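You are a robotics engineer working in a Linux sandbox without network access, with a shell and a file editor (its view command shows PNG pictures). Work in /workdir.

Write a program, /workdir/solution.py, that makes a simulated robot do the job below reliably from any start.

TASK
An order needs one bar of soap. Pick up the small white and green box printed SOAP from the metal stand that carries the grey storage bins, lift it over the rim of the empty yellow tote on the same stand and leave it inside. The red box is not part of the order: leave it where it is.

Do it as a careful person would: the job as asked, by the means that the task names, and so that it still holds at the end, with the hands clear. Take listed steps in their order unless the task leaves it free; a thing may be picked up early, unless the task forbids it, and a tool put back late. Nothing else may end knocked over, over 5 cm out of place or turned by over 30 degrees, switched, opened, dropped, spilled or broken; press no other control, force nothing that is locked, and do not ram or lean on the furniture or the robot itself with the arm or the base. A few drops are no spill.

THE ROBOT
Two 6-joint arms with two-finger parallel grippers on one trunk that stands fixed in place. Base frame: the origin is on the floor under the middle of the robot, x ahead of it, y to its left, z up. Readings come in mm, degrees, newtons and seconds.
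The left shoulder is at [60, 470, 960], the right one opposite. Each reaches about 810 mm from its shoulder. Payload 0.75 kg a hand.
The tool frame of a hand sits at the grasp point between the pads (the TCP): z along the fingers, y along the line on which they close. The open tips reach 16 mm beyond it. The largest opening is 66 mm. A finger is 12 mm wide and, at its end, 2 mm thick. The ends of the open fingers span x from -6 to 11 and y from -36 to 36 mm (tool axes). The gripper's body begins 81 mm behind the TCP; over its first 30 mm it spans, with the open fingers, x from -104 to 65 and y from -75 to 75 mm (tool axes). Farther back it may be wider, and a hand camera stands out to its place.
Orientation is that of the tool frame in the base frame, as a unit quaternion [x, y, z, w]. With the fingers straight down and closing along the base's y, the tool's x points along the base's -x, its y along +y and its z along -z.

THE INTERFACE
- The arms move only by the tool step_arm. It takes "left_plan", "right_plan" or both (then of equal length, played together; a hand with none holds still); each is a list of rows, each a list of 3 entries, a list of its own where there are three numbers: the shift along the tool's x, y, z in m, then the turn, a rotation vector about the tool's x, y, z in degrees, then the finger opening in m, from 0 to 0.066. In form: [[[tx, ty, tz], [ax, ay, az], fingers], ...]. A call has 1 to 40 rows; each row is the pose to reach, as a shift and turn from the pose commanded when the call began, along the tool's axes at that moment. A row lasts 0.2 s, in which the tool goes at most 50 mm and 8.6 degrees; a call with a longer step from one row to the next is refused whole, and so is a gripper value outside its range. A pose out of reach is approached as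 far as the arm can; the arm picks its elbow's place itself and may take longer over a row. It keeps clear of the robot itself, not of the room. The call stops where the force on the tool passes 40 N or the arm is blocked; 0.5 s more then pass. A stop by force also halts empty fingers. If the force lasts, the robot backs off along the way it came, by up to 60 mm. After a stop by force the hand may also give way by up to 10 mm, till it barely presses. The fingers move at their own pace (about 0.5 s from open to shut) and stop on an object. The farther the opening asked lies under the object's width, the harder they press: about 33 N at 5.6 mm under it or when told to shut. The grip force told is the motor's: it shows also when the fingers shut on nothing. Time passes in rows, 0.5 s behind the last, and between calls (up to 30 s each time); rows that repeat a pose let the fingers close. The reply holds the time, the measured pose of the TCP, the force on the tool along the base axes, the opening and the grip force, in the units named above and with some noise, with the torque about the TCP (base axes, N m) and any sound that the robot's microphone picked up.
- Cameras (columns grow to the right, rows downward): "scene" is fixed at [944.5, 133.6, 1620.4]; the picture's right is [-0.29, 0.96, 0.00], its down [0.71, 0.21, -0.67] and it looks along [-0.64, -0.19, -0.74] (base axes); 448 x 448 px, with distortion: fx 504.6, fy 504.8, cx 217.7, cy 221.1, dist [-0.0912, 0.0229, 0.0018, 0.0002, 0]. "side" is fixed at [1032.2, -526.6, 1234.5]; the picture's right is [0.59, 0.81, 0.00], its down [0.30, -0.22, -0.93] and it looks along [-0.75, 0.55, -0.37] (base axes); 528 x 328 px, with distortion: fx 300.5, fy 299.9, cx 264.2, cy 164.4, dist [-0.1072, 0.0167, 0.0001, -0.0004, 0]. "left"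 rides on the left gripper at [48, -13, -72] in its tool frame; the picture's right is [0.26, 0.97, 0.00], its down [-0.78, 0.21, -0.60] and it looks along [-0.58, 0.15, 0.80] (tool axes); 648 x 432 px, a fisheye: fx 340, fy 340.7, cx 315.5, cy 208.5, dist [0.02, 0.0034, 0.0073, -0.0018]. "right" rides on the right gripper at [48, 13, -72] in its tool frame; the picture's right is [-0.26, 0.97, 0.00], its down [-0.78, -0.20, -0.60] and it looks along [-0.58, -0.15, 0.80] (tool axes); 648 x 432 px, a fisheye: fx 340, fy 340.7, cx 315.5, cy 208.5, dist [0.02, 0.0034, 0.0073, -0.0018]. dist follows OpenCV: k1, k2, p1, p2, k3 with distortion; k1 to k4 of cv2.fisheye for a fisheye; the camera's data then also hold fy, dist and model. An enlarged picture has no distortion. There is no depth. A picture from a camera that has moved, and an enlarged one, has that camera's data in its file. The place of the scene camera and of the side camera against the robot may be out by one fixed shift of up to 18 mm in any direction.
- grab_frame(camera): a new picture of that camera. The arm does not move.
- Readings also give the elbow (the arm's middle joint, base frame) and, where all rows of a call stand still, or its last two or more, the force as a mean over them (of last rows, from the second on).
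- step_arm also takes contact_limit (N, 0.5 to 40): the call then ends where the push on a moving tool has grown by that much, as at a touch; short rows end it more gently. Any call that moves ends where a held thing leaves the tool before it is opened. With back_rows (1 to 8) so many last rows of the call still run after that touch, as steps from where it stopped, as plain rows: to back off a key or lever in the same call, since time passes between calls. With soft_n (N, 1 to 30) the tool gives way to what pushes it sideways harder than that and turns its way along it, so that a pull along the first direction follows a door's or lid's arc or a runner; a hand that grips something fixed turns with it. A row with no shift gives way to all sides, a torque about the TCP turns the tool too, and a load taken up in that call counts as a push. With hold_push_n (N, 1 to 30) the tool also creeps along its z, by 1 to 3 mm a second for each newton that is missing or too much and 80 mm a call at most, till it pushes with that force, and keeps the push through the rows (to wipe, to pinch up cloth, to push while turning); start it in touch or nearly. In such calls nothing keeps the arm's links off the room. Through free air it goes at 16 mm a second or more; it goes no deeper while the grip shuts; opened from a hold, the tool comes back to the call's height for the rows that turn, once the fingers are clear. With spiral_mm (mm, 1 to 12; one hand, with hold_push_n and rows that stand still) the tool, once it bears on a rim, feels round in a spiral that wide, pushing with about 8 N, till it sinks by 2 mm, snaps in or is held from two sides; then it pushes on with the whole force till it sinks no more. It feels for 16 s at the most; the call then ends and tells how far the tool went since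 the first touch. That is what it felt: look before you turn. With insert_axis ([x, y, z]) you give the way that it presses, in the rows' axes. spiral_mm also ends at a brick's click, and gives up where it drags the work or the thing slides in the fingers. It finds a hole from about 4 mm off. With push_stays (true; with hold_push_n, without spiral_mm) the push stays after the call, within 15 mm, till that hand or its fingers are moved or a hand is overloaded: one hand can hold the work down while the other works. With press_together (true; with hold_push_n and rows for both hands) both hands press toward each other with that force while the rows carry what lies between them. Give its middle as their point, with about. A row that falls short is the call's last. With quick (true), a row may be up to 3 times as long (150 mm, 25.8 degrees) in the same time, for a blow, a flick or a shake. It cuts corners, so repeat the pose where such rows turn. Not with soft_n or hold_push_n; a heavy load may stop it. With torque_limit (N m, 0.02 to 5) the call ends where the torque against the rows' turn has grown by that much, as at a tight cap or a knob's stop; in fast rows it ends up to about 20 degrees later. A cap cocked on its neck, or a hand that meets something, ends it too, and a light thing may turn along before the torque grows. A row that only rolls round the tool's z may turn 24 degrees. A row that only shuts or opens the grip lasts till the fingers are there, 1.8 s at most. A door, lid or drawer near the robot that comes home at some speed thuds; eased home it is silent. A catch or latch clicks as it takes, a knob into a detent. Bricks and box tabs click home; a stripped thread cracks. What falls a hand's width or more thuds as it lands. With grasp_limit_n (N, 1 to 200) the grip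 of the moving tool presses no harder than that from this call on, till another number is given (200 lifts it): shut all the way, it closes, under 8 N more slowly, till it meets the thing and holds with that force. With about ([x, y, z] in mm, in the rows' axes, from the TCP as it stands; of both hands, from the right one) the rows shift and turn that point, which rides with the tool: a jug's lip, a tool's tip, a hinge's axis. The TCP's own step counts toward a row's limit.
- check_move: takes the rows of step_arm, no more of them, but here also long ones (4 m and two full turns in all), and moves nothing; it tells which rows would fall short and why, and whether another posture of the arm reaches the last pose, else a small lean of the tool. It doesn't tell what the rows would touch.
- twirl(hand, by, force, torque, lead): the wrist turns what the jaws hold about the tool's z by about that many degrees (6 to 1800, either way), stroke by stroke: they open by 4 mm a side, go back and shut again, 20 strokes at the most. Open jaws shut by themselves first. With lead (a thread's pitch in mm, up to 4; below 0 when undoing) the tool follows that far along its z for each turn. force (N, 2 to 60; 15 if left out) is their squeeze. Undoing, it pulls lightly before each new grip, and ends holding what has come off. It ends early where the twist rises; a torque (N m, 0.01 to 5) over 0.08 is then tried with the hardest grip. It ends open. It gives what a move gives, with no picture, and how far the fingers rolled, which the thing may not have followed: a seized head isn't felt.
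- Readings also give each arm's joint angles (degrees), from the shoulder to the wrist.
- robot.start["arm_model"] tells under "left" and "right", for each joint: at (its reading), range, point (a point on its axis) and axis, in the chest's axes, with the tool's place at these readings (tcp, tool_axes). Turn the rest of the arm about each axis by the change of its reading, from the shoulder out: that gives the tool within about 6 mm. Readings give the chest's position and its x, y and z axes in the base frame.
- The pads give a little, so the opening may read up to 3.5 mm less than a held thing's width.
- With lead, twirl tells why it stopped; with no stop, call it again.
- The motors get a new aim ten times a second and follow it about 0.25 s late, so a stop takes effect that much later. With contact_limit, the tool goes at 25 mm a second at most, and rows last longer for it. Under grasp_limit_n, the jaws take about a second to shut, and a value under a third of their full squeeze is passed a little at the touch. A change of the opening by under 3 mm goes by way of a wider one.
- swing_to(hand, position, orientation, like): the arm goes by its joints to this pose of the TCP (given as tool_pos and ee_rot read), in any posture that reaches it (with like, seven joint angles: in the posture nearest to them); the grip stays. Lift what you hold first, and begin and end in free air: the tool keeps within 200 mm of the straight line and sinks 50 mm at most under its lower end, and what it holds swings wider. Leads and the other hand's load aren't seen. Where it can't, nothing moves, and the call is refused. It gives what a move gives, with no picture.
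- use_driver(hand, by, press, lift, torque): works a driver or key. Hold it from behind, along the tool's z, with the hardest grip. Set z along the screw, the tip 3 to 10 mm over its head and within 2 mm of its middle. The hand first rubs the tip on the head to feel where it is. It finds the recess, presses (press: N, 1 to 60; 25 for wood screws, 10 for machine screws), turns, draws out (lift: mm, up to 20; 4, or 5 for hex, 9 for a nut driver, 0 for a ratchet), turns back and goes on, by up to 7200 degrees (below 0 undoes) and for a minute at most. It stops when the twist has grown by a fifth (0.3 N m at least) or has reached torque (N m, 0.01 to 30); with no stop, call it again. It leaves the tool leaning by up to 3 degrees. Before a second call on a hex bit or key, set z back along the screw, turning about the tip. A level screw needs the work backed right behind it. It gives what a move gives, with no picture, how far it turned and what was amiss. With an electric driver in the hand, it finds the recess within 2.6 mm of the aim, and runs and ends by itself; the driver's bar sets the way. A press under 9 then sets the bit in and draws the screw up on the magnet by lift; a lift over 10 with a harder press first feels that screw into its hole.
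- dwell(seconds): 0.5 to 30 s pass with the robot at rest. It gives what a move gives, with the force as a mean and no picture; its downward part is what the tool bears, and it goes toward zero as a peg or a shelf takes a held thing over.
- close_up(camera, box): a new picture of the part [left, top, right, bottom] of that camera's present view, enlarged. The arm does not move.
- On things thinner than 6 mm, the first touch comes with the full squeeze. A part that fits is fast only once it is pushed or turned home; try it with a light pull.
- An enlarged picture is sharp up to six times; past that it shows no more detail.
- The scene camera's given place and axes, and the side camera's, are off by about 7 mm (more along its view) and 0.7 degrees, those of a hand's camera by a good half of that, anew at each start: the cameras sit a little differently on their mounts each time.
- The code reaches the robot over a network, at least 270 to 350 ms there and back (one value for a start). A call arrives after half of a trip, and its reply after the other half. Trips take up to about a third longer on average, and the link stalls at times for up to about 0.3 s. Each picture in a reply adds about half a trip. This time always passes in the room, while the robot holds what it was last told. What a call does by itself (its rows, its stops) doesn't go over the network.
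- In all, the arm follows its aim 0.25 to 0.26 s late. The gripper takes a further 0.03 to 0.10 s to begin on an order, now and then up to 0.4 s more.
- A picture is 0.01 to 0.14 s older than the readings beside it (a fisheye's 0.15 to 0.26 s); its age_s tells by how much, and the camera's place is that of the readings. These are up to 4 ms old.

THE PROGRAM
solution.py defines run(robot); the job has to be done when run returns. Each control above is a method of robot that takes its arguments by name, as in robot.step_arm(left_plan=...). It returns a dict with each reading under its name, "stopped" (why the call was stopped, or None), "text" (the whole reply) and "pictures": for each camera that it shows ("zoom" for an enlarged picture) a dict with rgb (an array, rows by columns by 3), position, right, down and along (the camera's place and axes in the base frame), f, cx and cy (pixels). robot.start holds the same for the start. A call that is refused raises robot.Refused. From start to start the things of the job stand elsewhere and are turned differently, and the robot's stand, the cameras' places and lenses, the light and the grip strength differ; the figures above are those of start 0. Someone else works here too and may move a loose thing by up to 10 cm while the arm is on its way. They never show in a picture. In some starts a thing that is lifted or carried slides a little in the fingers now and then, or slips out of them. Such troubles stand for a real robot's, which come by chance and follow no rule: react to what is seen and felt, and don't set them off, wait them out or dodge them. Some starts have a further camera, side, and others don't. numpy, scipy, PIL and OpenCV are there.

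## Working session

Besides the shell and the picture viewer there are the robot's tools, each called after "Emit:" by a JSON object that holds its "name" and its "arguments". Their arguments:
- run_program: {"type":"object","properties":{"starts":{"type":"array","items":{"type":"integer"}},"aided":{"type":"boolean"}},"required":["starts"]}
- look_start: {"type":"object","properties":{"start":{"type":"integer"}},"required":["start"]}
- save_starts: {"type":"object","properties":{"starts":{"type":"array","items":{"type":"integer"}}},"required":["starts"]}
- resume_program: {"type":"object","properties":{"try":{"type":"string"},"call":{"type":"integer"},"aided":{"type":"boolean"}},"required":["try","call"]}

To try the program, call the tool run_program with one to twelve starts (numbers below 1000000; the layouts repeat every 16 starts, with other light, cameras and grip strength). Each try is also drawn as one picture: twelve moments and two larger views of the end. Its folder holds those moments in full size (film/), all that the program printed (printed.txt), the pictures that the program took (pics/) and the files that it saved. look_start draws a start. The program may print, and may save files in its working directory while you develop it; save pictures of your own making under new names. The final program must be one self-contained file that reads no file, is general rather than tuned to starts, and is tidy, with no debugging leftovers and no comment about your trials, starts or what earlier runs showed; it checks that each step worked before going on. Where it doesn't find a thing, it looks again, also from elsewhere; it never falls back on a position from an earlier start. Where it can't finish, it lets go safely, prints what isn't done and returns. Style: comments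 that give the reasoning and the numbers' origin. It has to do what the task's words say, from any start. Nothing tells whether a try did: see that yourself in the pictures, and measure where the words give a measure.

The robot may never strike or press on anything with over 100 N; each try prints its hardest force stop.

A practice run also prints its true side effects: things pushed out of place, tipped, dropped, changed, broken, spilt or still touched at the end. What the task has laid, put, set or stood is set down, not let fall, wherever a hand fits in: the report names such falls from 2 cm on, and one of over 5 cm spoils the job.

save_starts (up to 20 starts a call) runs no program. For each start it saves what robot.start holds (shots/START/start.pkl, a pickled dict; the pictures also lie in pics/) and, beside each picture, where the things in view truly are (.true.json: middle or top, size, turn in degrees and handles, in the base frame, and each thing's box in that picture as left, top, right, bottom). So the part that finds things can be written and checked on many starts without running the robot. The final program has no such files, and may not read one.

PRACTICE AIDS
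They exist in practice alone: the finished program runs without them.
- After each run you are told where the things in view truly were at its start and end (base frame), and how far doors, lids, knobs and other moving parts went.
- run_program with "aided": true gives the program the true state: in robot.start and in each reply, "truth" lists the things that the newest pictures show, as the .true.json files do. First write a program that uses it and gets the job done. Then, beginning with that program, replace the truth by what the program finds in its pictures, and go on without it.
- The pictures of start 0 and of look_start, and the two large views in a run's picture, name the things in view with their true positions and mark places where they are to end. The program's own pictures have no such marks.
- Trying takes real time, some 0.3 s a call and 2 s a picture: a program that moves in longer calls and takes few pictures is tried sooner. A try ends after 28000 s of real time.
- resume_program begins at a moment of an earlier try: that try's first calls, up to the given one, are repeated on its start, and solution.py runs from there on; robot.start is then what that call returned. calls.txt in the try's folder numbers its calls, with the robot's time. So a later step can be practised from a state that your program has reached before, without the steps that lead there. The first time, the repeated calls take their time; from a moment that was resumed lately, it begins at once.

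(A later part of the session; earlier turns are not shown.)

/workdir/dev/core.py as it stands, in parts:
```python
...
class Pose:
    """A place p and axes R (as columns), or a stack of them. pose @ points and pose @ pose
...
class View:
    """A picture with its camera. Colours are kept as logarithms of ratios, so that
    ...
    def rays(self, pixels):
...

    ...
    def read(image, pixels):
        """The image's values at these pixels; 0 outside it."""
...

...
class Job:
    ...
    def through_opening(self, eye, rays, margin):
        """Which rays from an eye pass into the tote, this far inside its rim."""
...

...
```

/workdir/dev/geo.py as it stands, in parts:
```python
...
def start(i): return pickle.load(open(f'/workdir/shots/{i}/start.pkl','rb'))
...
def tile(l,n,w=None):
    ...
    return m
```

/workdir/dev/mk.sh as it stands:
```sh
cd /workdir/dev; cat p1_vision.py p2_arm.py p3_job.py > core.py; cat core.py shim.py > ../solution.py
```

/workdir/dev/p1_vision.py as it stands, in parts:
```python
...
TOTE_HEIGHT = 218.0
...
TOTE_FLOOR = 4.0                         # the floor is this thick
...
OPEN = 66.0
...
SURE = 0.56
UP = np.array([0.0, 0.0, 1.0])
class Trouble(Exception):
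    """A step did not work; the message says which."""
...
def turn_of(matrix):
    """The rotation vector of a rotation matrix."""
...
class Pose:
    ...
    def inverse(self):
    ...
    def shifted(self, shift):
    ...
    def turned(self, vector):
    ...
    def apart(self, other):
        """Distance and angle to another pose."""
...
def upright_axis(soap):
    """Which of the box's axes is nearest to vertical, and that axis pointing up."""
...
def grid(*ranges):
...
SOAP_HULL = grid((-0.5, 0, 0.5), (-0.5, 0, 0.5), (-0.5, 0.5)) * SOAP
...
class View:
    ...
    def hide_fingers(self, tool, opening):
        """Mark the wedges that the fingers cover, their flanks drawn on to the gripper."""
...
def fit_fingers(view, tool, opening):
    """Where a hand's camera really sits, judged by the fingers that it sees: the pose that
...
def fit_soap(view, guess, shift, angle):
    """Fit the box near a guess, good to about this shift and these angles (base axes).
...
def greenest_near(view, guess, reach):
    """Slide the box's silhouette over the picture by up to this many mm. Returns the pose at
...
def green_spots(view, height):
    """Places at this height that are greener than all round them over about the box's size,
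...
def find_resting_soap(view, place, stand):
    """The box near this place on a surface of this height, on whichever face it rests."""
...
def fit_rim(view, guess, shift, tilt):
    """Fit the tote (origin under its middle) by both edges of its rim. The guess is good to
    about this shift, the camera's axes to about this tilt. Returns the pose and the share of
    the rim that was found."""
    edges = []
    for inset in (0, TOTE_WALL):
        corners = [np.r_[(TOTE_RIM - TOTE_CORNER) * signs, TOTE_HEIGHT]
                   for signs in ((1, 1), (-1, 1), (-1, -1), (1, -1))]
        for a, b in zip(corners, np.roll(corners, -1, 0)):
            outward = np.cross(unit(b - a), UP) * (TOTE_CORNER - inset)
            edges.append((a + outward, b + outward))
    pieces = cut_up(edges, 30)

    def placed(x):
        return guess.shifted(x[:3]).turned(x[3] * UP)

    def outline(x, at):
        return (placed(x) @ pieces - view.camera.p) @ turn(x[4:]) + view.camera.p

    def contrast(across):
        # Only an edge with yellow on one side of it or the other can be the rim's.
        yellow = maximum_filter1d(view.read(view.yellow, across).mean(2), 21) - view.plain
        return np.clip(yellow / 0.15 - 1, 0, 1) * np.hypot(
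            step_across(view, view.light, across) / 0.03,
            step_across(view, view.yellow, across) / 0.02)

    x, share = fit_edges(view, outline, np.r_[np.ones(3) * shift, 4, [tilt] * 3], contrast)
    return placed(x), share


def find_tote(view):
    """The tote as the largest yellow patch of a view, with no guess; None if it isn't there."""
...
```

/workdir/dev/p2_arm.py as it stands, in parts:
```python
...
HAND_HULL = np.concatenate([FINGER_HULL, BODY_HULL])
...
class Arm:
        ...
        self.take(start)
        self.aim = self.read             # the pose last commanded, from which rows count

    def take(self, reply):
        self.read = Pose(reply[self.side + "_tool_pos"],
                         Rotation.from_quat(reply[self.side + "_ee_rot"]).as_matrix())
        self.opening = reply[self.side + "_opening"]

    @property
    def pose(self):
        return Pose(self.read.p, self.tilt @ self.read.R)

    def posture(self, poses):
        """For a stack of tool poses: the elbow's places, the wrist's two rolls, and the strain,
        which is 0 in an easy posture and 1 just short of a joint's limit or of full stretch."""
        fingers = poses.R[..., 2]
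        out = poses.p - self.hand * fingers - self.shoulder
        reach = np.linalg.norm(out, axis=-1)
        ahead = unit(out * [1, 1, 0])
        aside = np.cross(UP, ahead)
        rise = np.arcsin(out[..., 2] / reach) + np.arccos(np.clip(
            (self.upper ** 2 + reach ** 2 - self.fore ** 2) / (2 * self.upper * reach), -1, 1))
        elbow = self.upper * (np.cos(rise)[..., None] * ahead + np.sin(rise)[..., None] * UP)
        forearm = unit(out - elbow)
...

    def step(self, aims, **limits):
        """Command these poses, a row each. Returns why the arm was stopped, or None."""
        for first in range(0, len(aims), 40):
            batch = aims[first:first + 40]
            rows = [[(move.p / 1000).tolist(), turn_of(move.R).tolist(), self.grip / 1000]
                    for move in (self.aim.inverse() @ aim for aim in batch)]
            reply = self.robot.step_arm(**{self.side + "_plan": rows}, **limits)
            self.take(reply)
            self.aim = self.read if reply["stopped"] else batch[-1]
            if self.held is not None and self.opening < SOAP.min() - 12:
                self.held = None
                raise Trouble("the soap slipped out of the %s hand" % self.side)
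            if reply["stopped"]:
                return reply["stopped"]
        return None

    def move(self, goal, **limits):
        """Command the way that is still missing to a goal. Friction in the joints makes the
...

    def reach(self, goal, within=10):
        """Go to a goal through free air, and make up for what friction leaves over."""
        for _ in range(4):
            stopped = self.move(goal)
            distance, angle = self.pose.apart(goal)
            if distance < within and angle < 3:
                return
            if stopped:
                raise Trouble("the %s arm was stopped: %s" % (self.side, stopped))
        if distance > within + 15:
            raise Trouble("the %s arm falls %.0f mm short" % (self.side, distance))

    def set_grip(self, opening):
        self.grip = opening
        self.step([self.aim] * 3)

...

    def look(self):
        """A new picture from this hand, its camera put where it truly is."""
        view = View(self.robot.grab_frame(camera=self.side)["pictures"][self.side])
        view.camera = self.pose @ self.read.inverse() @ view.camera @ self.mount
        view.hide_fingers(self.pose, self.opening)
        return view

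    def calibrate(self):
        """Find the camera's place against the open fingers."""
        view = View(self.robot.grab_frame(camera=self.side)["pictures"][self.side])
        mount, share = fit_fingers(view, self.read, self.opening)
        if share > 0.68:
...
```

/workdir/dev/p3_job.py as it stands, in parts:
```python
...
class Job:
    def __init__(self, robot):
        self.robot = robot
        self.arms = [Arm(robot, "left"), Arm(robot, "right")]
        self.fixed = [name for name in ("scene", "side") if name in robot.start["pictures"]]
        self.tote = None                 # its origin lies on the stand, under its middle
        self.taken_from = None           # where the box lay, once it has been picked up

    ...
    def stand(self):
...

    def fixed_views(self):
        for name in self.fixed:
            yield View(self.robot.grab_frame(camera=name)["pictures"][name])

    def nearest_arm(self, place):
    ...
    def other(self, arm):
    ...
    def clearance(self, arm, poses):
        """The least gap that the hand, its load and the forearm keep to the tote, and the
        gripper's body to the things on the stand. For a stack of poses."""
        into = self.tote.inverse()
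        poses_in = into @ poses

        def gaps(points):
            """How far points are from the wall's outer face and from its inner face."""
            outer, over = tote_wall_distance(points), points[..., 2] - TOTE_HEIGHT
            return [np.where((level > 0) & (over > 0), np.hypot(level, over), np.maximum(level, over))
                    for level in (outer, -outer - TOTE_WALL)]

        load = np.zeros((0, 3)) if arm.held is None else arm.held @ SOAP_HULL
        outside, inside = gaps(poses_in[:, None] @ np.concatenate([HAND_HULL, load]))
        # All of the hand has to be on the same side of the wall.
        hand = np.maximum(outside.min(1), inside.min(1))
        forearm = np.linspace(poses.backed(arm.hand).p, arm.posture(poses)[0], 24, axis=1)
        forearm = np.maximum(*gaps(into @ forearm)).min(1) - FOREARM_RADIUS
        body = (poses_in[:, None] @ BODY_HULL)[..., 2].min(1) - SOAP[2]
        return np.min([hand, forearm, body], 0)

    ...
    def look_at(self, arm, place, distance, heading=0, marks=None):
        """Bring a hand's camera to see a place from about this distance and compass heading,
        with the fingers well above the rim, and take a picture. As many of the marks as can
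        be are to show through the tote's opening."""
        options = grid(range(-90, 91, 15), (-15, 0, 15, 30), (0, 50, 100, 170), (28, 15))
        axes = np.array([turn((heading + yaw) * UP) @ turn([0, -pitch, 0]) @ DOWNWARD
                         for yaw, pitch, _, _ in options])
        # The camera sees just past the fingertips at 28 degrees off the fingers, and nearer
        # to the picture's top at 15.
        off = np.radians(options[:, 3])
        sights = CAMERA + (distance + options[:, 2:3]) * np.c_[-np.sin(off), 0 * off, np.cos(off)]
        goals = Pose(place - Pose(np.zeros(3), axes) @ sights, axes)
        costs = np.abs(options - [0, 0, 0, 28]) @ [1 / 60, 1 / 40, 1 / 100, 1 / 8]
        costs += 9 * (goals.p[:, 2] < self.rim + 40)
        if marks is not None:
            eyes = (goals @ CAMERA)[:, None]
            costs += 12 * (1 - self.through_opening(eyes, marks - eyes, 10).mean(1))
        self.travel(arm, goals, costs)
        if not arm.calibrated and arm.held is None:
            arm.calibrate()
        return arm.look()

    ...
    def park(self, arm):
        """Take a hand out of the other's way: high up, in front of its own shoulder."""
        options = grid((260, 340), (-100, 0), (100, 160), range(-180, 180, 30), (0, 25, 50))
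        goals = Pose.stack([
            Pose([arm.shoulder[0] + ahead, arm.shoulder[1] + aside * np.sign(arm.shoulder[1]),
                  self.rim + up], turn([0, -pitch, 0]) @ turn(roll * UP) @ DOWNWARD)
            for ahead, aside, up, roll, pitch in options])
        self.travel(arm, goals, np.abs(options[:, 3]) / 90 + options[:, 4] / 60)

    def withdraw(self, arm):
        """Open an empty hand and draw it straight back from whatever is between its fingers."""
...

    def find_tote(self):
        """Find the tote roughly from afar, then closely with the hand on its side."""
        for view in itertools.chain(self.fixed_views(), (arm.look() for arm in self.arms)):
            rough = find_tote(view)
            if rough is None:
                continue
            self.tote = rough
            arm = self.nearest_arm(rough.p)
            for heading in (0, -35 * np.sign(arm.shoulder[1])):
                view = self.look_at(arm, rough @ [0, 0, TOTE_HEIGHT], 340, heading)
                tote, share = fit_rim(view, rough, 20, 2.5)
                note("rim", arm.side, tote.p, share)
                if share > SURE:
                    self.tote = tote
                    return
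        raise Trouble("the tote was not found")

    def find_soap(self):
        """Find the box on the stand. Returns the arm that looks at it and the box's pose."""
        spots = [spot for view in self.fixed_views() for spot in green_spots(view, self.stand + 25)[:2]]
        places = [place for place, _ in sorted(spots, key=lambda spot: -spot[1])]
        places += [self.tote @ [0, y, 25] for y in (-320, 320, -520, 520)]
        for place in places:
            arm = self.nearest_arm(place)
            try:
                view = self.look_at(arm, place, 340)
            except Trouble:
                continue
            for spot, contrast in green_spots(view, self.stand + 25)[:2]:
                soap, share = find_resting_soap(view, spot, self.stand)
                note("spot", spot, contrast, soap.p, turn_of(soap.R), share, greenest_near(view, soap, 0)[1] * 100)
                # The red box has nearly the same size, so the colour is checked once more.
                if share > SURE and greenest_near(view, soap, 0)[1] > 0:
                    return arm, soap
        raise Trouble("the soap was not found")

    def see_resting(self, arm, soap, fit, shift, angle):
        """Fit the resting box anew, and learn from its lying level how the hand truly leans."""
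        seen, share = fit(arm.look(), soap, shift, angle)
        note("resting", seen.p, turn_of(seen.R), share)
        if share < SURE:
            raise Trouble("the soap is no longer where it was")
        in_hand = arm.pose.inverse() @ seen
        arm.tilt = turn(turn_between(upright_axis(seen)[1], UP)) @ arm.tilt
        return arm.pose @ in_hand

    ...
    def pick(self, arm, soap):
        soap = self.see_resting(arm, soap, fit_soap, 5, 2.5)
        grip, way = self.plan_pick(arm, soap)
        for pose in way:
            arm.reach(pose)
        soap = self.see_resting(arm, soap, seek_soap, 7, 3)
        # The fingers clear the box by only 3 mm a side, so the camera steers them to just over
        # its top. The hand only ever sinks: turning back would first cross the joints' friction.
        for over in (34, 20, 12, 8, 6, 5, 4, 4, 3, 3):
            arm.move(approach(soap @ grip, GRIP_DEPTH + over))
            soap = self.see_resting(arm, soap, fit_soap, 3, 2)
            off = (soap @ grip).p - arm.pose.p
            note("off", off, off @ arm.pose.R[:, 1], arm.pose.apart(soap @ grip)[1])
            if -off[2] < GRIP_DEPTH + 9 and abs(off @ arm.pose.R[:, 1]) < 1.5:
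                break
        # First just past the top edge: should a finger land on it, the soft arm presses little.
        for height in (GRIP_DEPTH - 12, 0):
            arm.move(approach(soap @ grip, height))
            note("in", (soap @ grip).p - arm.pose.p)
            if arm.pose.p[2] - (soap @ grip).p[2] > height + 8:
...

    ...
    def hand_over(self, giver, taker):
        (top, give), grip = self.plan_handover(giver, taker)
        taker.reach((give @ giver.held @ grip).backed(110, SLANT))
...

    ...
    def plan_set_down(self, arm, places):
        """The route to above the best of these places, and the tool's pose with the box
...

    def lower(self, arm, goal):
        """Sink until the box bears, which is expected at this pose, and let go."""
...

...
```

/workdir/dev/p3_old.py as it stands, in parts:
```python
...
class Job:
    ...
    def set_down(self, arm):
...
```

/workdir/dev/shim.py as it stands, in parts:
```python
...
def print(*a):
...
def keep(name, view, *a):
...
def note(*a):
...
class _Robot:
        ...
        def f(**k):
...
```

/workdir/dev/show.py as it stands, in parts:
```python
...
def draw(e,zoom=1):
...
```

View /workdir/dev/v.png

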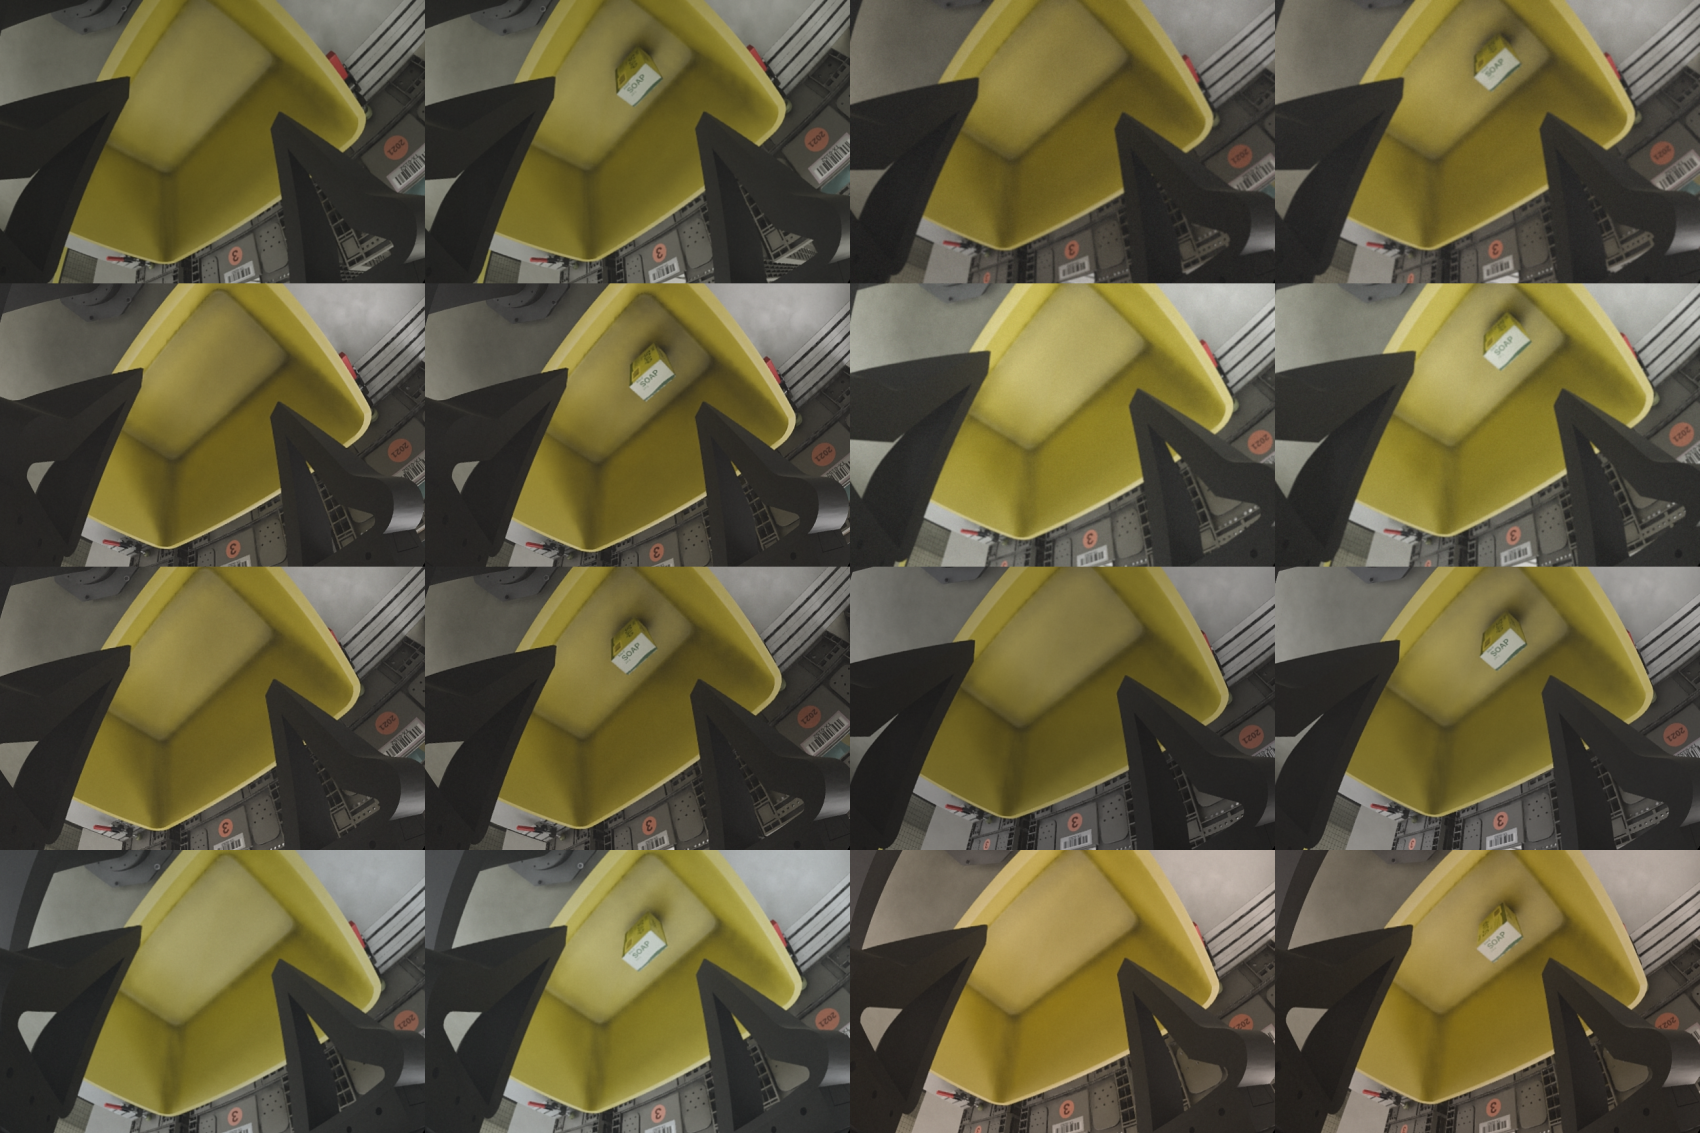

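```bash
cd /workdir/dev; sed -n '/^handover/,/^set down/p' ../runs/008_start9/notes.txt | cut -c1-150; grep -B3 -A4 "^sink 23.9" ../runs/008_start9/notes.txt | cut -c1-150; cat > t5.py <<'E'
import pickle,glob,sys
from geo import *
from core import *
def load(e):
    v=View(e[5]); v.camera=Pose(*e[2]); v.free=np.unpackbits(e[6])[:v.free.size].reshape(v.free.shape).astype(np.float32); return v
if __name__=='__main__':
  l=[]
  for r in sorted(glob.glob('../runs/008_*')):
    log=pickle.load(open(f'{r}/log.pkl','rb'))
    for e in log:
        if e[0]=='floor':
            v=load(e); j=Job.__new__(Job); j.tote=Pose(*e[3][0])
            px=np.argwhere(v.free.T>0)[::3]; px=px[j.through_opening(v.camera.p,v.rays(px),15)]
            g=v.read(cv2.GaussianBlur(v.green,(0,0),2),px); y=v.read(cv2.GaussianBlur(v.yellow,(0,0),2),px)
            print(r[-7:],len(px),'g',np.round(np.percentile(g-np.median(g),[99,99.5,99.9,100]),3).tolist(),'y',np.round(np.percentile((y-v.plain)/(np.median(y)-v.plain),[0,.1,.5,1]),2).tolist(),[(int(((g-np.median(g)>t)&(y-v.plain<.5*(np.median(y)-v.plain))).sum()*3)) for t in (.04,.06,.08)])
E
python3 t5.py
```

```text
handover 1.78 [470.43  26.23 989.21] [ 0.01  0.9  -0.43] [ 470.18   62.87 1017.72] [ 0.   -0.71 -0.71] 40
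  #27 l t=29 rows=11 [438.3, 131.2, 1076.0] F [18 -9  5] o 65.9 J [28 14 79 42 70 19]  
  #28 l t=30 rows=1 [433.4, 136.0, 1091.8] F [17 -9  6] o 65.9 J [27 12 80 42 70 19]  
      TRUE soap box [500.0, -301.0, 720.0] 0.0 0 [702.0, 737.0]
  #29 r t=34 rows=13 [468.0, -303.2, 974.3] F [ -1  -1 -11] o 58.4 J [ 18  32  62  10 106  18]  
      TRUE soap box [460.0, -302.0, 969.0] -1.0 2 [950.0, 989.0]
  #30 r t=35 rows=2 [470.1, -301.3, 1000.1] F [  0   0 -10] o 58.4 J [ 18  31  59  10 108  18]  
      TRUE soap box [462.0, -300.0, 994.0] 0.0 0 [977.0, 1012.0]
  #31 r t=40 rows=20 [469.2, 25.7, 1006.9] F [4 2 3] o 58.4 J [38 36 67 64 50 96]  
      TRUE soap box [467.0, 37.0, 1004.0] -90.0 41 [959.0, 1049.0]
  #32 r t=41 rows=1 [468.7, 27.9, 993.6] F [3 3 5] o 58.4 J [38 37 69 70 48 90]  
      TRUE soap box [466.0, 39.0, 991.0] -92.0 44 [944.0, 1037.0]
offered [464.46  36.54 983.74] [14.2  3.1] 0.75 [-33.17   6.08 111.27]
  #34 l t=43 rows=2 [438.7, 120.6, 1074.3] F [-15   9  -7] o 65.9 J [28 16 78 43 70 17]  
      TRUE soap box [466.0, 39.0, 990.0] -92.0 44 [943.0, 1037.0]
  #35 l t=44 rows=1 [445.3, 114.8, 1063.8] F [-17   8  -7] o 65.9 J [28 18 76 43 70 17]  
      TRUE soap box [466.0, 38.0, 989.0] -92.0 44 [943.0, 1036.0]
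offered [465.31  36.01 981.84] [15.9  3.2] 0.75 [-26.04   1.65  76.98]
  #37 l t=46 rows=2 [453.8, 92.2, 1039.4] F [-15  11  -5] o 65.9 J [30 23 72 43 69 18]  
      TRUE soap box [466.0, 38.0, 989.0] -93.0 44 [942.0, 1035.0]
      TRUE soap box [466.0, 38.0, 988.0] -93.0 44 [942.0, 1035.0]
offered [465.93  35.91 981.72] [15.9  1.7] 0.74 [-16.23   0.15  44.1 ]
  #39 l t=47 rows=2 [466.3, 58.7, 1007.3] F [-17  12  -4] o 65.9 J [33 29 69 42 63 18]  
taken [-0.61  1.59 -1.27]
  #40 l t=49 rows=3 [468.0, 58.9, 1005.2] F [-11  10   0] o 33.8 J [33 29 69 42 63 18]  
      TRUE soap box [467.0, 37.0, 988.0] -93.0 44 [941.0, 1035.0]
  #41 r t=51 rows=3 [469.8, 26.7, 990.7] F [-4 -4  4] o 65.9 J [38 37 70 71 48 90]  
  #42 r t=52 rows=3 [471.9, -36.1, 1006.5] F [18 12 -2] o 65.9 J [32 30 79 71 54 87]  
      TRUE soap box [467.0, 36.0, 988.0] -93.0 44 [941.0, 1035.0]
  #43 r t=53 rows=1 [468.3, -42.1, 1021.5] F [18 12 -1] o 65.9 J [31 27 81 71 54 86]  
  #44 r t=57 rows=16 [320.3, -371.0, 1027.7] F [13  5  5] o 65.9 J [ 20 -14 111   1  84  19]  
  #45 r t=58 rows=1 [318.9, -371.4, 1013.4] F [14  5  6] o 65.9 J [ 21 -14 114   0  80  21]  
set down [460.12  91.   779.38] [  0.44  -0.41 -89.87] 26.71 0.27 1 [460.12  91.   892.73]
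sink 28.42
  #53 l t=70 rows=1 [461.8, 89.2, 803.3] F [ 4 -2  7] o 33.6 J [ 44  50  60  -1  68 -46]  
      TRUE soap box [461.0, 90.0, 756.0] 75.0 91 [706.0, 806.0]
sink 23.92
  #54 l t=71 rows=1 [462.5, 87.8, 803.0] F [-3  4 12] o 33.6 J [ 44  50  60  -1  68 -46]  
      TRUE soap box [462.0, 88.0, 756.0] 70.0 92 [706.0, 806.0]
sink 23.62
  #55 l t=72 rows=1 [463.6, 86.3, 802.9] F [ 0  2 17] o 33.6 J [ 44  50  60  -1  67 -46]  
_start0 29496 g [0.022, 0.023, 0.024, 0.025] y [0.5, 0.52, 0.56, 0.57] [0, 0, 0]
_start0 29371 g [0.113, 0.131, 0.167, 0.192] y [0.02, 0.03, 0.03, 0.04] [2544, 2406, 2214]
start10 28282 g [0.025, 0.026, 0.029, 0.047] y [0.51, 0.54, 0.6, 0.63] [0, 0, 0]
start10 28022 g [0.127, 0.142, 0.168, 0.194] y [0.06, 0.06, 0.08, 0.09] [2541, 2481, 2355]
_start2 25852 g [0.021, 0.023, 0.024, 0.031] y [0.52, 0.55, 0.59, 0.62] [0, 0, 0]
_start2 25597 g [0.118, 0.139, 0.174, 0.201] y [0.05, 0.05, 0.06, 0.07] [2295, 2256, 2127]
_start3 29354 g [0.024, 0.031, 0.047, 0.057] y [0.23, 0.31, 0.48, 0.54] [246, 0, 0]
_start3 28868 g [0.108, 0.127, 0.164, 0.19] y [-0.0, 0.0, 0.01, 0.02] [2895, 2628, 2337]
_start4 27498 g [0.024, 0.025, 0.027, 0.03] y [0.53, 0.55, 0.59, 0.61] [0, 0, 0]
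_start4 27598 g [0.12, 0.141, 0.178, 0.212] y [0.05, 0.06, 0.06, 0.07] [2304, 2265, 2148]
_start5 29684 g [0.032, 0.063, 0.088, 0.095] y [-0.01, 0.02, 0.22, 0.53] [786, 492, 213]
_start5 29220 g [0.111, 0.131, 0.171, 0.199] y [-0.02, 0.03, 0.06, 0.06] [3177, 2868, 2361]
_start6 27244 g [0.027, 0.028, 0.029, 0.03] y [0.51, 0.52, 0.52, 0.52] [0, 0, 0]
_start6 26188 g [0.111, 0.127, 0.158, 0.182] y [-0.0, 0.0, 0.01, 0.01] [2490, 2304, 2064]
_start9 26323 g [0.029, 0.03, 0.031, 0.033] y [0.47, 0.48, 0.48, 0.49] [0, 0, 0]
_start9 26432 g [0.114, 0.13, 0.171, 0.195] y [0.02, 0.02, 0.03, 0.04] [2532, 2352, 2145]
```

```bash
cd /workdir/dev; cat > t6.py <<'E'
import pickle,glob,sys,time,show
from t5 import *
rng=np.random.default_rng(1); l=[]
for r in sorted(glob.glob('../runs/008_*')):
    i=int(r.split('start')[1]); log=pickle.load(open(f'{r}/log.pkl','rb'))
    v0=View(start(i)['pictures']['scene']); rough=find_tote(v0); ref,s0=fit_rim(v0,rough,15,0.01)
    print(i,v0.camera.p,rough.p,ref.p,round(s0,2))
    for e in log:
        if e[0] in('before','above'):
            v=load(e); a,s=fit_rim(v,ref,[4,4,1],0.01)
            off=rng.normal(size=3)*[1,1,0]; off*=rng.uniform(30,100)/np.linalg.norm(off); t=time.time()
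            stay=fit_rim(v,ref.shifted(off),[4,4,1],0.01)[1]
            fits=[fit_rim(v,ref.shifted(off+d),[20,20,1],0.01) for d in grid((-65,0,65),(-65,0,65),(0,))]
            b,sb=max(fits,key=lambda f:f[1]); other=max([f[1] for f in fits if f[0].apart(b)[0]>12],default=0)
            print('   ',e[0],a.p-ref.p,round(s,2),'| off',off,'stay %.2f'%stay,b.p-ref.p,'%.2f other %.2f t %.1f'%(sb,other,time.time()-t))
            if e[0]=='above': l.append(show.draw(('fit_rim',0,e[2],[],[(b.p,b.R),sb],e[5],0)))
cv2.imwrite('v.png',tile(l,4,1500))
E
OMP_NUM_THREADS=1 python3 t6.py
```

```text
0 [ 944.5  133.6 1620.4] [497.7  63.3 701.1] [501.3  63.2 705.7] 0.76
    before [ 0.1  0.  -0.5] 0.56 | off [37.4 88.9  0. ] stay 0.16 [ 0.2  0.1 -0.5] 0.56 other 0.34 t 0.9
    above [0.1 0.  0. ] 0.71 | off [52.6 25.9 -0. ] stay 0.27 [-0.1  0.  -0.1] 0.71 other 0.40 t 0.9
10 [1014.2  -55.7 1577.5] [499.3  23.6 720. ] [504.2  23.1 724.1] 0.74
    before [ 0.1  0.  -0.2] 0.62 | off [52.7 42.5  0. ] stay 0.12 [ 0.   0.1 -0.4] 0.62 other 0.36 t 1.0
    above [ 0.1 -0.1 -0.2] 0.63 | off [-60.3 -13.3  -0. ] stay 0.28 [ 0.1  0.  -0.2] 0.63 other 0.44 t 1.2
2 [1006.3  166.2 1610.4] [563.4 109.8 705.8] [565.9 109.9 708.4] 0.72
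    before [-0.1  0.1 -0.1] 0.64 | off [  6.5 -47.9  -0. ] stay 0.38 [-0.1  0.1 -0.1] 0.64 other 0.36 t 0.9
    above [-0.   0.  -0.1] 0.69 | off [  2.9 -98.6   0. ] stay 0.40 [-0.2 -0.  -0.2] 0.70 other 0.44 t 0.9
3 [1154.5  -99.6 1454.6] [551.2  60.9 715.3] [559.9  59.3 721.2] 0.68
    before [ 0.   0.1 -0.2] 0.67 | off [-40.5 -28.2  -0. ] stay 0.19 [-0.   0.2 -0.3] 0.66 other 0.39 t 0.9
    above [-0.2  0.  -0.3] 0.65 | off [51.6 52.5  0. ] stay 0.15 [-0.2  0.2 -0.3] 0.66 other 0.34 t 0.9
4 [1149.6  149.8 1906.4] [505.4  58.  718.7] [511.2  58.4 726.3] 0.79
    before [ 0.1  0.1 -0.2] 0.62 | off [-6.  32.2  0. ] stay 0.37 [ 0.1 -0.1 -0.1] 0.62 other 0.38 t 0.9
    above [0.1 0.1 0.1] 0.74 | off [-22.3 -71.5   0. ] stay 0.43 [0.2 0.  0.1] 0.74 other 0.44 t 0.9
5 [ 821.8 -485.6 1524.8] [552.6 125.6 720. ] [558.7 118.1 729.1] 0.72
    before [ 0.  -0.3 -0.1] 0.57 | off [-77.6 -43.2  -0. ] stay 0.10 [ 0.1 -0.3  0. ] 0.57 other 0.41 t 0.8
    above [-0.1 -0.1 -0.1] 0.64 | off [-28.9  28.1   0. ] stay 0.28 [-0.1 -0.3 -0.1] 0.65 other 0.37 t 0.9
6 [ 923.  -115.6 1604.7] [460.1  65.6 707.4] [465.1  62.9 716.7] 0.78
    before [0.  0.1 0.1] 0.69 | off [24.1 36.1  0. ] stay 0.26 [-0.1 -0.   0.1] 0.70 other 0.38 t 1.0
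    above [-0.  -0.   0.1] 0.72 | off [ 74.1 -50.8   0. ] stay 0.16 [-0.1 -0.   0.2] 0.72 other 0.43 t 1.0
9 [-201.1 -371.3 1450.5] [452.4  28.9 694.3] [442.1  19.  709.7] 0.86
    before [ 0.1 -0.2  0.1] 0.73 | off [49.2 -1.1 -0. ] stay 0.29 [ 0.2 -0.2  0.1] 0.74 other 0.18 t 0.9
    above [-0.  -0.1  0.1] 0.75 | off [17.2 86.8 -0. ] stay 0.40 [-0.1 -0.1  0.2] 0.76 other 0.42 t 0.8
```

View /workdir/dev/v.png

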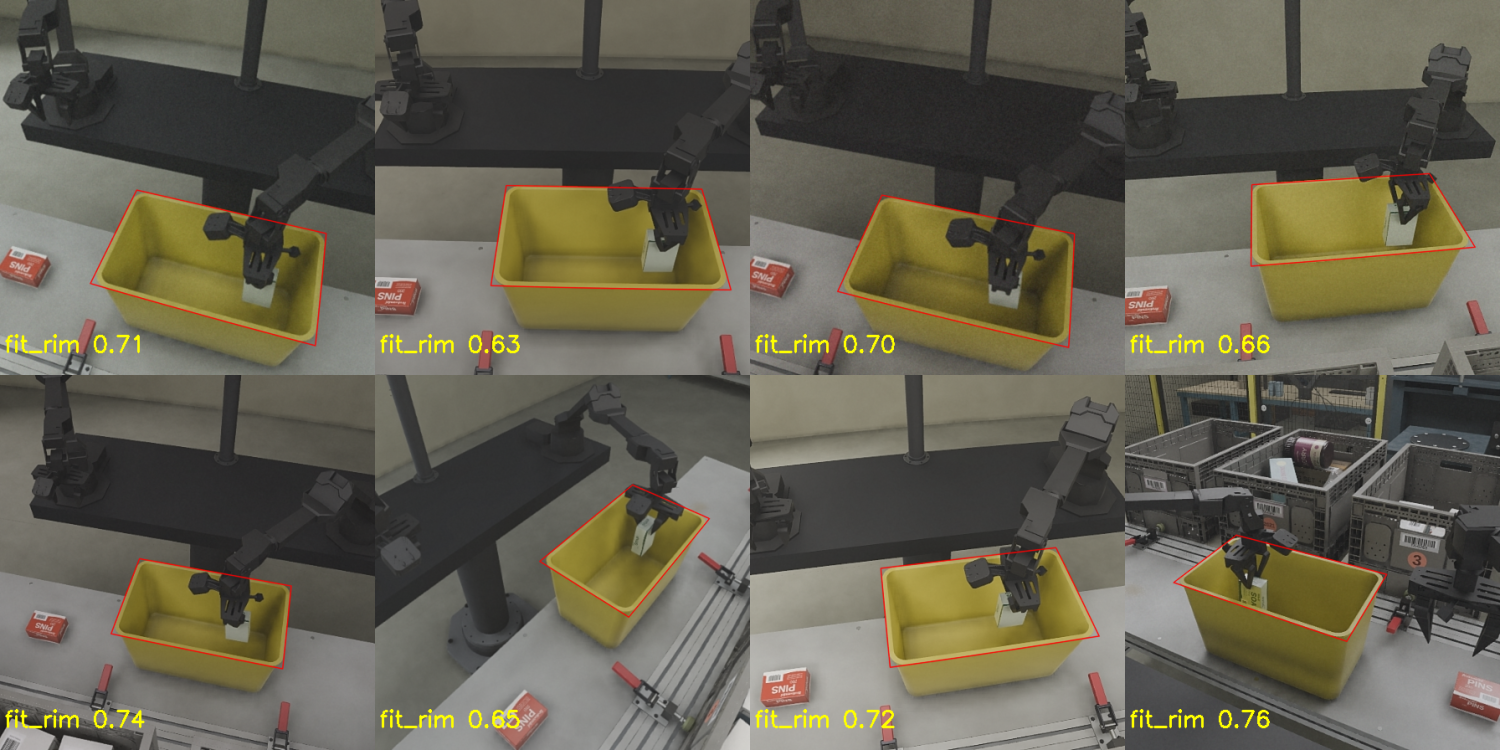

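```bash
cd /workdir/dev; python3 - <<'E'
s=open('p2_arm.py').read()
a=s.index('    def look(self):')
s=s[:a]+'''    def look(self):
        """A new picture from this hand, its camera put where it truly is."""
        view = View(self.robot.grab_frame(camera=self.side)["pictures"][self.side])
        if not self.calibrated and self.grip == OPEN:
            mount, share = fit_fingers(view, self.read, self.opening)
            if share > SURE + 0.12:      # a wrong mount would spoil every grip, so ask for more
                self.mount, self.calibrated = mount, True
        view.camera = self.pose @ self.read.inverse() @ view.camera @ self.mount
        view.hide_fingers(self.pose, self.opening)
        return view
'''
a=s.index('    def reach(self'); b=s.index('    def set_grip')
s=s[:a]+'''    def reach(self, goal, within=10):
        """Go to a goal through free air, and make up for what friction leaves over."""
        stops = 0
        for _ in range(4):
            # Friction alone can set off a stop on force; a second one means an obstacle.
            stops += self.move(goal) is not None
            distance, angle = self.pose.apart(goal)
            if distance < within and angle < 3:
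                return
            if stops == 2:
                raise Trouble("something is in the %s arm's way" % self.side)
        if distance > within + 15:
            raise Trouble("the %s arm falls %.0f mm short" % (self.side, distance))

'''+s[b:]
s=s.replace("def step(self, aims, **limits)","def step(self, aims)").replace(', **limits)',')')
open('p2_arm.py','w').write(s)

s=open('p3_job.py').read()
s=s.replace('''        self.taken_from = None ''','''        self.watch = None                # a fixed camera, and the tote as that camera has it
        self.taken_from = None ''')
s=s.replace('''    def fixed_views(self):
        for name in self.fixed:
            yield View(self.robot.grab_frame(camera=name)["pictures"][name])
''','''    def fixed_view(self, name):
        return View(self.robot.grab_frame(camera=name)["pictures"][name])
''')
s=s.replace('''        if not arm.calibrated and arm.held is None:
            arm.calibrate()
''','')
a=s.index('    def find_tote(self):'); b=s.index('    def see_resting')
s=s[:a]+'''    def find_tote(self):
        """Find the tote roughly from afar, then closely with the hand on its side."""
        for source in self.fixed + self.arms:
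            view = self.fixed_view(source) if source in self.fixed else source.look()
            rough = find_tote(view)
            if rough is None:
                continue
            seen, share = fit_rim(view, rough, 15, 0)
            note("watch", source, seen.p, share)
            self.watch = (source, seen) if source in self.fixed and share > SURE else None
            self.tote = rough
            arm = self.nearest_arm(rough.p)
            for heading in (0, -35 * np.sign(arm.shoulder[1])):
                view = self.look_at(arm, rough @ [0, 0, TOTE_HEIGHT], 340, heading)
                tote, share = fit_rim(view, rough, 20, 2.5)
                note("rim", arm.side, tote.p, share)
                if share > SURE:
                    self.tote = tote
                    return
        raise Trouble("the tote was not found")

    def follow_tote(self):
        """Whether someone has moved the tote; if so, its pose is brought up to date. A fixed
        camera's own error drops out of the difference between two of its pictures."""
        if self.watch is None:
            return False
        name, before = self.watch
        view = self.fixed_view(name)
        seen, share = fit_rim(view, before, [4, 4, 1], 0)
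        if share < SURE:
            # Either an arm hides it, or it stands elsewhere, up to 100 mm away.
            fits = [fit_rim(view, before.shifted([x, y, 0]).turned(yaw * UP), [20, 20, 1], 0)
                    for x, y, yaw in grid((-65, 0, 65), (-65, 0, 65), (-15, 0, 15))]
            seen, best = max(fits, key=lambda fit: fit[1])
            note("sought", seen.p - before.p, share, best)
            if best < max(share, 0.35) + 0.1:
                return False
        distance, angle = before.apart(seen)
        note("followed", distance, angle, share)
        if distance < 4 and angle < 1.5:
            return False
        self.tote = self.tote.shifted(seen.p - before.p).turned(turn_of(seen.R @ before.R.T))
        self.watch = name, seen
        return True

    def green_places(self, view):
        """The two likeliest places for the box in a view, short of the bins."""
        return [(place, contrast) for place, contrast in green_spots(view, self.stand + 25)
                if place[0] < self.bins - 50][:2]

    def find_soap(self):
        """Find the box on the stand. Returns the arm that looks at it and the box's pose."""
        spots = [spot for name in self.fixed for spot in self.green_places(self.fixed_view(name))]
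        places = [place for place, _ in sorted(spots, key=lambda spot: -spot[1])]
        # Should the fixed cameras miss it, the hands search the stand on both sides of the tote.
        places += [self.tote @ [0, y, 25] for y in (-320, -240, 320, -520, 520)]
        for place in places:
            arm = self.nearest_arm(place)
            try:
                self.park(self.other(arm))
                view = self.look_at(arm, place, 340)
            except Trouble:
                continue
            for spot, contrast in self.green_places(view):
                soap, share = find_resting_soap(view, spot, self.stand)
                note("spot", spot, contrast, soap.p, turn_of(soap.R), share, greenest_near(view, soap, 0)[1] * 100)
                # The red box has nearly the same size, so the colour is checked once more.
                if share > SURE and greenest_near(view, soap, 0)[1] > 0:
                    return arm, soap
        raise Trouble("the soap was not found")

    def soap_in_tote(self):
        """Look down into the tote for something that is pale, and greener than its plastic."""
        arm = self.nearest_arm(self.tote.p)
        self.park(self.other(arm))
        marks = self.tote @ grid((-65, 0, 65), (-140, 0, 140), (30,))
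        for heading in (60, 105):
            view = self.look_at(arm, self.tote @ [0, 0, 30], 400, -heading * np.sign(arm.shoulder[1]), marks)
            keep("floor", view, self.tote)
            pixels = np.argwhere(view.free.T)
            columns, rows = pixels[self.through_opening(view.camera.p, view.rays(pixels), 12)].T
            if len(rows) == 0:
                continue
            green, yellow, light = (image[rows, columns] for image in
                                    (view.green, view.yellow - view.plain, view.light))
            patch = np.zeros(view.free.shape, np.uint8)
            patch[rows, columns] = ((green > np.median(green) + 0.05) & (yellow < np.median(yellow) * 0.6)
                                    & (light > np.median(light) - 0.2))
            areas = cv2.connectedComponentsWithStats(patch)[2][1:, cv2.CC_STAT_AREA]
            # At 400 mm a pixel covers 1.4 square mm: this is half of the box's smallest face.
            note("in tote", areas.max(initial=0))
            if areas.max(initial=0) > 750:
                return True
        return False

'''+s[b:]
s=s.replace('''    @property
    def holder(self):''','''    @property
    def bins(self):
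        """The x beyond which the storage bins may stand: their front is 335 mm behind the
        tote's middle."""
        return self.tote.p[0] + 310

    @property
    def holder(self):''')
s=s.replace('''        return np.min([hand, forearm, body], 0)''','''        ahead = self.bins - (poses[:, None] @ HAND_HULL)[..., 0].max(1)
        return np.min([hand, forearm, body, ahead], 0)''')
s=s.replace('''        """The least gap that the hand, its load and the forearm keep to the tote, and the
        gripper's body to the things on the stand. For a stack of poses."""''','''        """The least gap that the hand, its load and the forearm keep to the tote and the bins,
        and the gripper's body to the things on the stand. For a stack of poses."""''')
s=s.replace('''        """Take a hand out of the other's way: high up, in front of its own shoulder."""
''','''        """Take a hand out of the other's way: high up, in front of its own shoulder."""
        if arm.pose.p[1] * np.sign(arm.shoulder[1]) > 250 and arm.pose.p[2] > self.rim + 60:
            return
''')
s=s.replace('''        soap = self.see_resting(arm, soap, fit_soap, 5, 2.5)
        grip, way''','''        soap = self.see_resting(arm, soap, fit_soap, 5, 2.5)
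        self.follow_tote()
        grip, way''')
s=s.replace('''        (top, give), grip = self.plan_handover''','''        self.follow_tote()
        (top, give), grip = self.plan_handover''')
a=s.index('    def lower(self')
s=s[:a]+'''    def set_down(self, arm, places):
        """Rest the box on one of these places (tote's frame) and let go."""
        self.follow_tote()
        way, goal = self.plan_set_down(arm, self.tote @ places)
        for pose in way:
            arm.reach(pose, within=6)
        if self.follow_tote():
            raise Trouble("the tote has been moved")
        # The box may have slid down in the fingers on the way, and would then bear sooner.
        expected = arm.pose @ arm.held
        seen, share = fit_soap(arm.look(), expected, 5, 4)
        note("hanging", seen.p - expected.p, seen.apart(expected), share)
        if share > SURE:
            goal = goal.shifted(((expected @ SOAP_HULL)[:, 2].min() - (seen @ SOAP_HULL)[:, 2].min()) * UP)
        arm.move(goal.shifted(35 * UP))
        # The joints' friction hides a light touch in the force, but the height shows it: the
        # hand stops following. The arm gives 1 mm to the newton, so two 6 mm steps press gently.
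        heights = []
        while len(heights) < 3 or heights[-3] - heights[-1] > 4 or heights[-1] > 32:
            stopped = arm.step([arm.aim.shifted(-6 * UP)])
            heights.append(arm.read.p[2] - goal.p[2])
            note("sink", heights[-1])
            if stopped or heights[-1] < -35 or (len(heights) > 5 and heights[-6] - heights[-1] < 8):
                raise Trouble("the soap did not come to rest at the expected height")
        arm.held = None
        self.withdraw(arm)

    # ------------------------------------------------------------------ the whole

    def attempt(self):
        """Carry the job on from the state that it is in."""
        if self.holder is None:
            self.find_tote()
            if self.taken_from is not None and self.soap_in_tote():
                return
            self.pick(*self.find_soap())
        # The arm beside the soap cannot reach down into the tote with it. The other one can,
        # if it holds the box by an end.
        if self.holder is not self.nearest_arm(self.tote.p) or upright_axis(self.holder.held)[0] != 0:
            self.hand_over(self.holder, self.other(self.holder))
        self.park(self.other(self.holder))
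        self.set_down(self.holder, grid(range(-30, 31, 5), range(-120, 121, 20), (TOTE_FLOOR,)))
        if not self.soap_in_tote():
            raise Trouble("the soap is not seen in the tote")

    def regroup(self):
        """After a mishap, get the empty hands out of whatever they were near."""
        for arm in self.arms:
            with suppress(Trouble, self.robot.Refused):
                arm.step([arm.aim])      # a fresh reading tells whether it still holds the box
        for arm in self.arms:
            if arm.held is None and self.tote is not None:
                with suppress(Trouble, self.robot.Refused):
                    self.withdraw(arm)
                    arm.tilt = np.eye(3)
                    self.park(arm)

    def put_back(self):
        """Rest the box on the stand, beside the tote, on the side of the hand that holds it."""
        side = np.sign(self.holder.shoulder[1])
        self.set_down(self.holder, grid((-40, 0, 40), (310 * side, 330 * side), (0,)))


def run(robot):
    job = Job(robot)
    for _ in range(6):
        try:
            job.attempt()
            print("The soap is in the tote.")
            return
        except (Trouble, robot.Refused) as trouble:
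            print("Setback:", trouble)
            job.regroup()
    if job.holder is not None:
        with suppress(Trouble, robot.Refused):
            job.put_back()
        job.regroup()
    print("Not done: the soap is not in the tote" + (", and is still held." if job.holder else "."))
'''
open('p3_job.py','w').write(s)
s=open('p1_vision.py').read()
s=s.replace("np.r_[np.ones(3) * shift, 4, [tilt] * 3]","np.r_[np.ones(3) * shift, 4, [tilt + 0.01] * 3]")
open('p1_vision.py','w').write(s)
E
sh mk.sh; python3 -m pyflakes core.py 2>&1 | grep -v "undefined name 'note'" | head
```

```text
python3.13: No module named pyflakes
```

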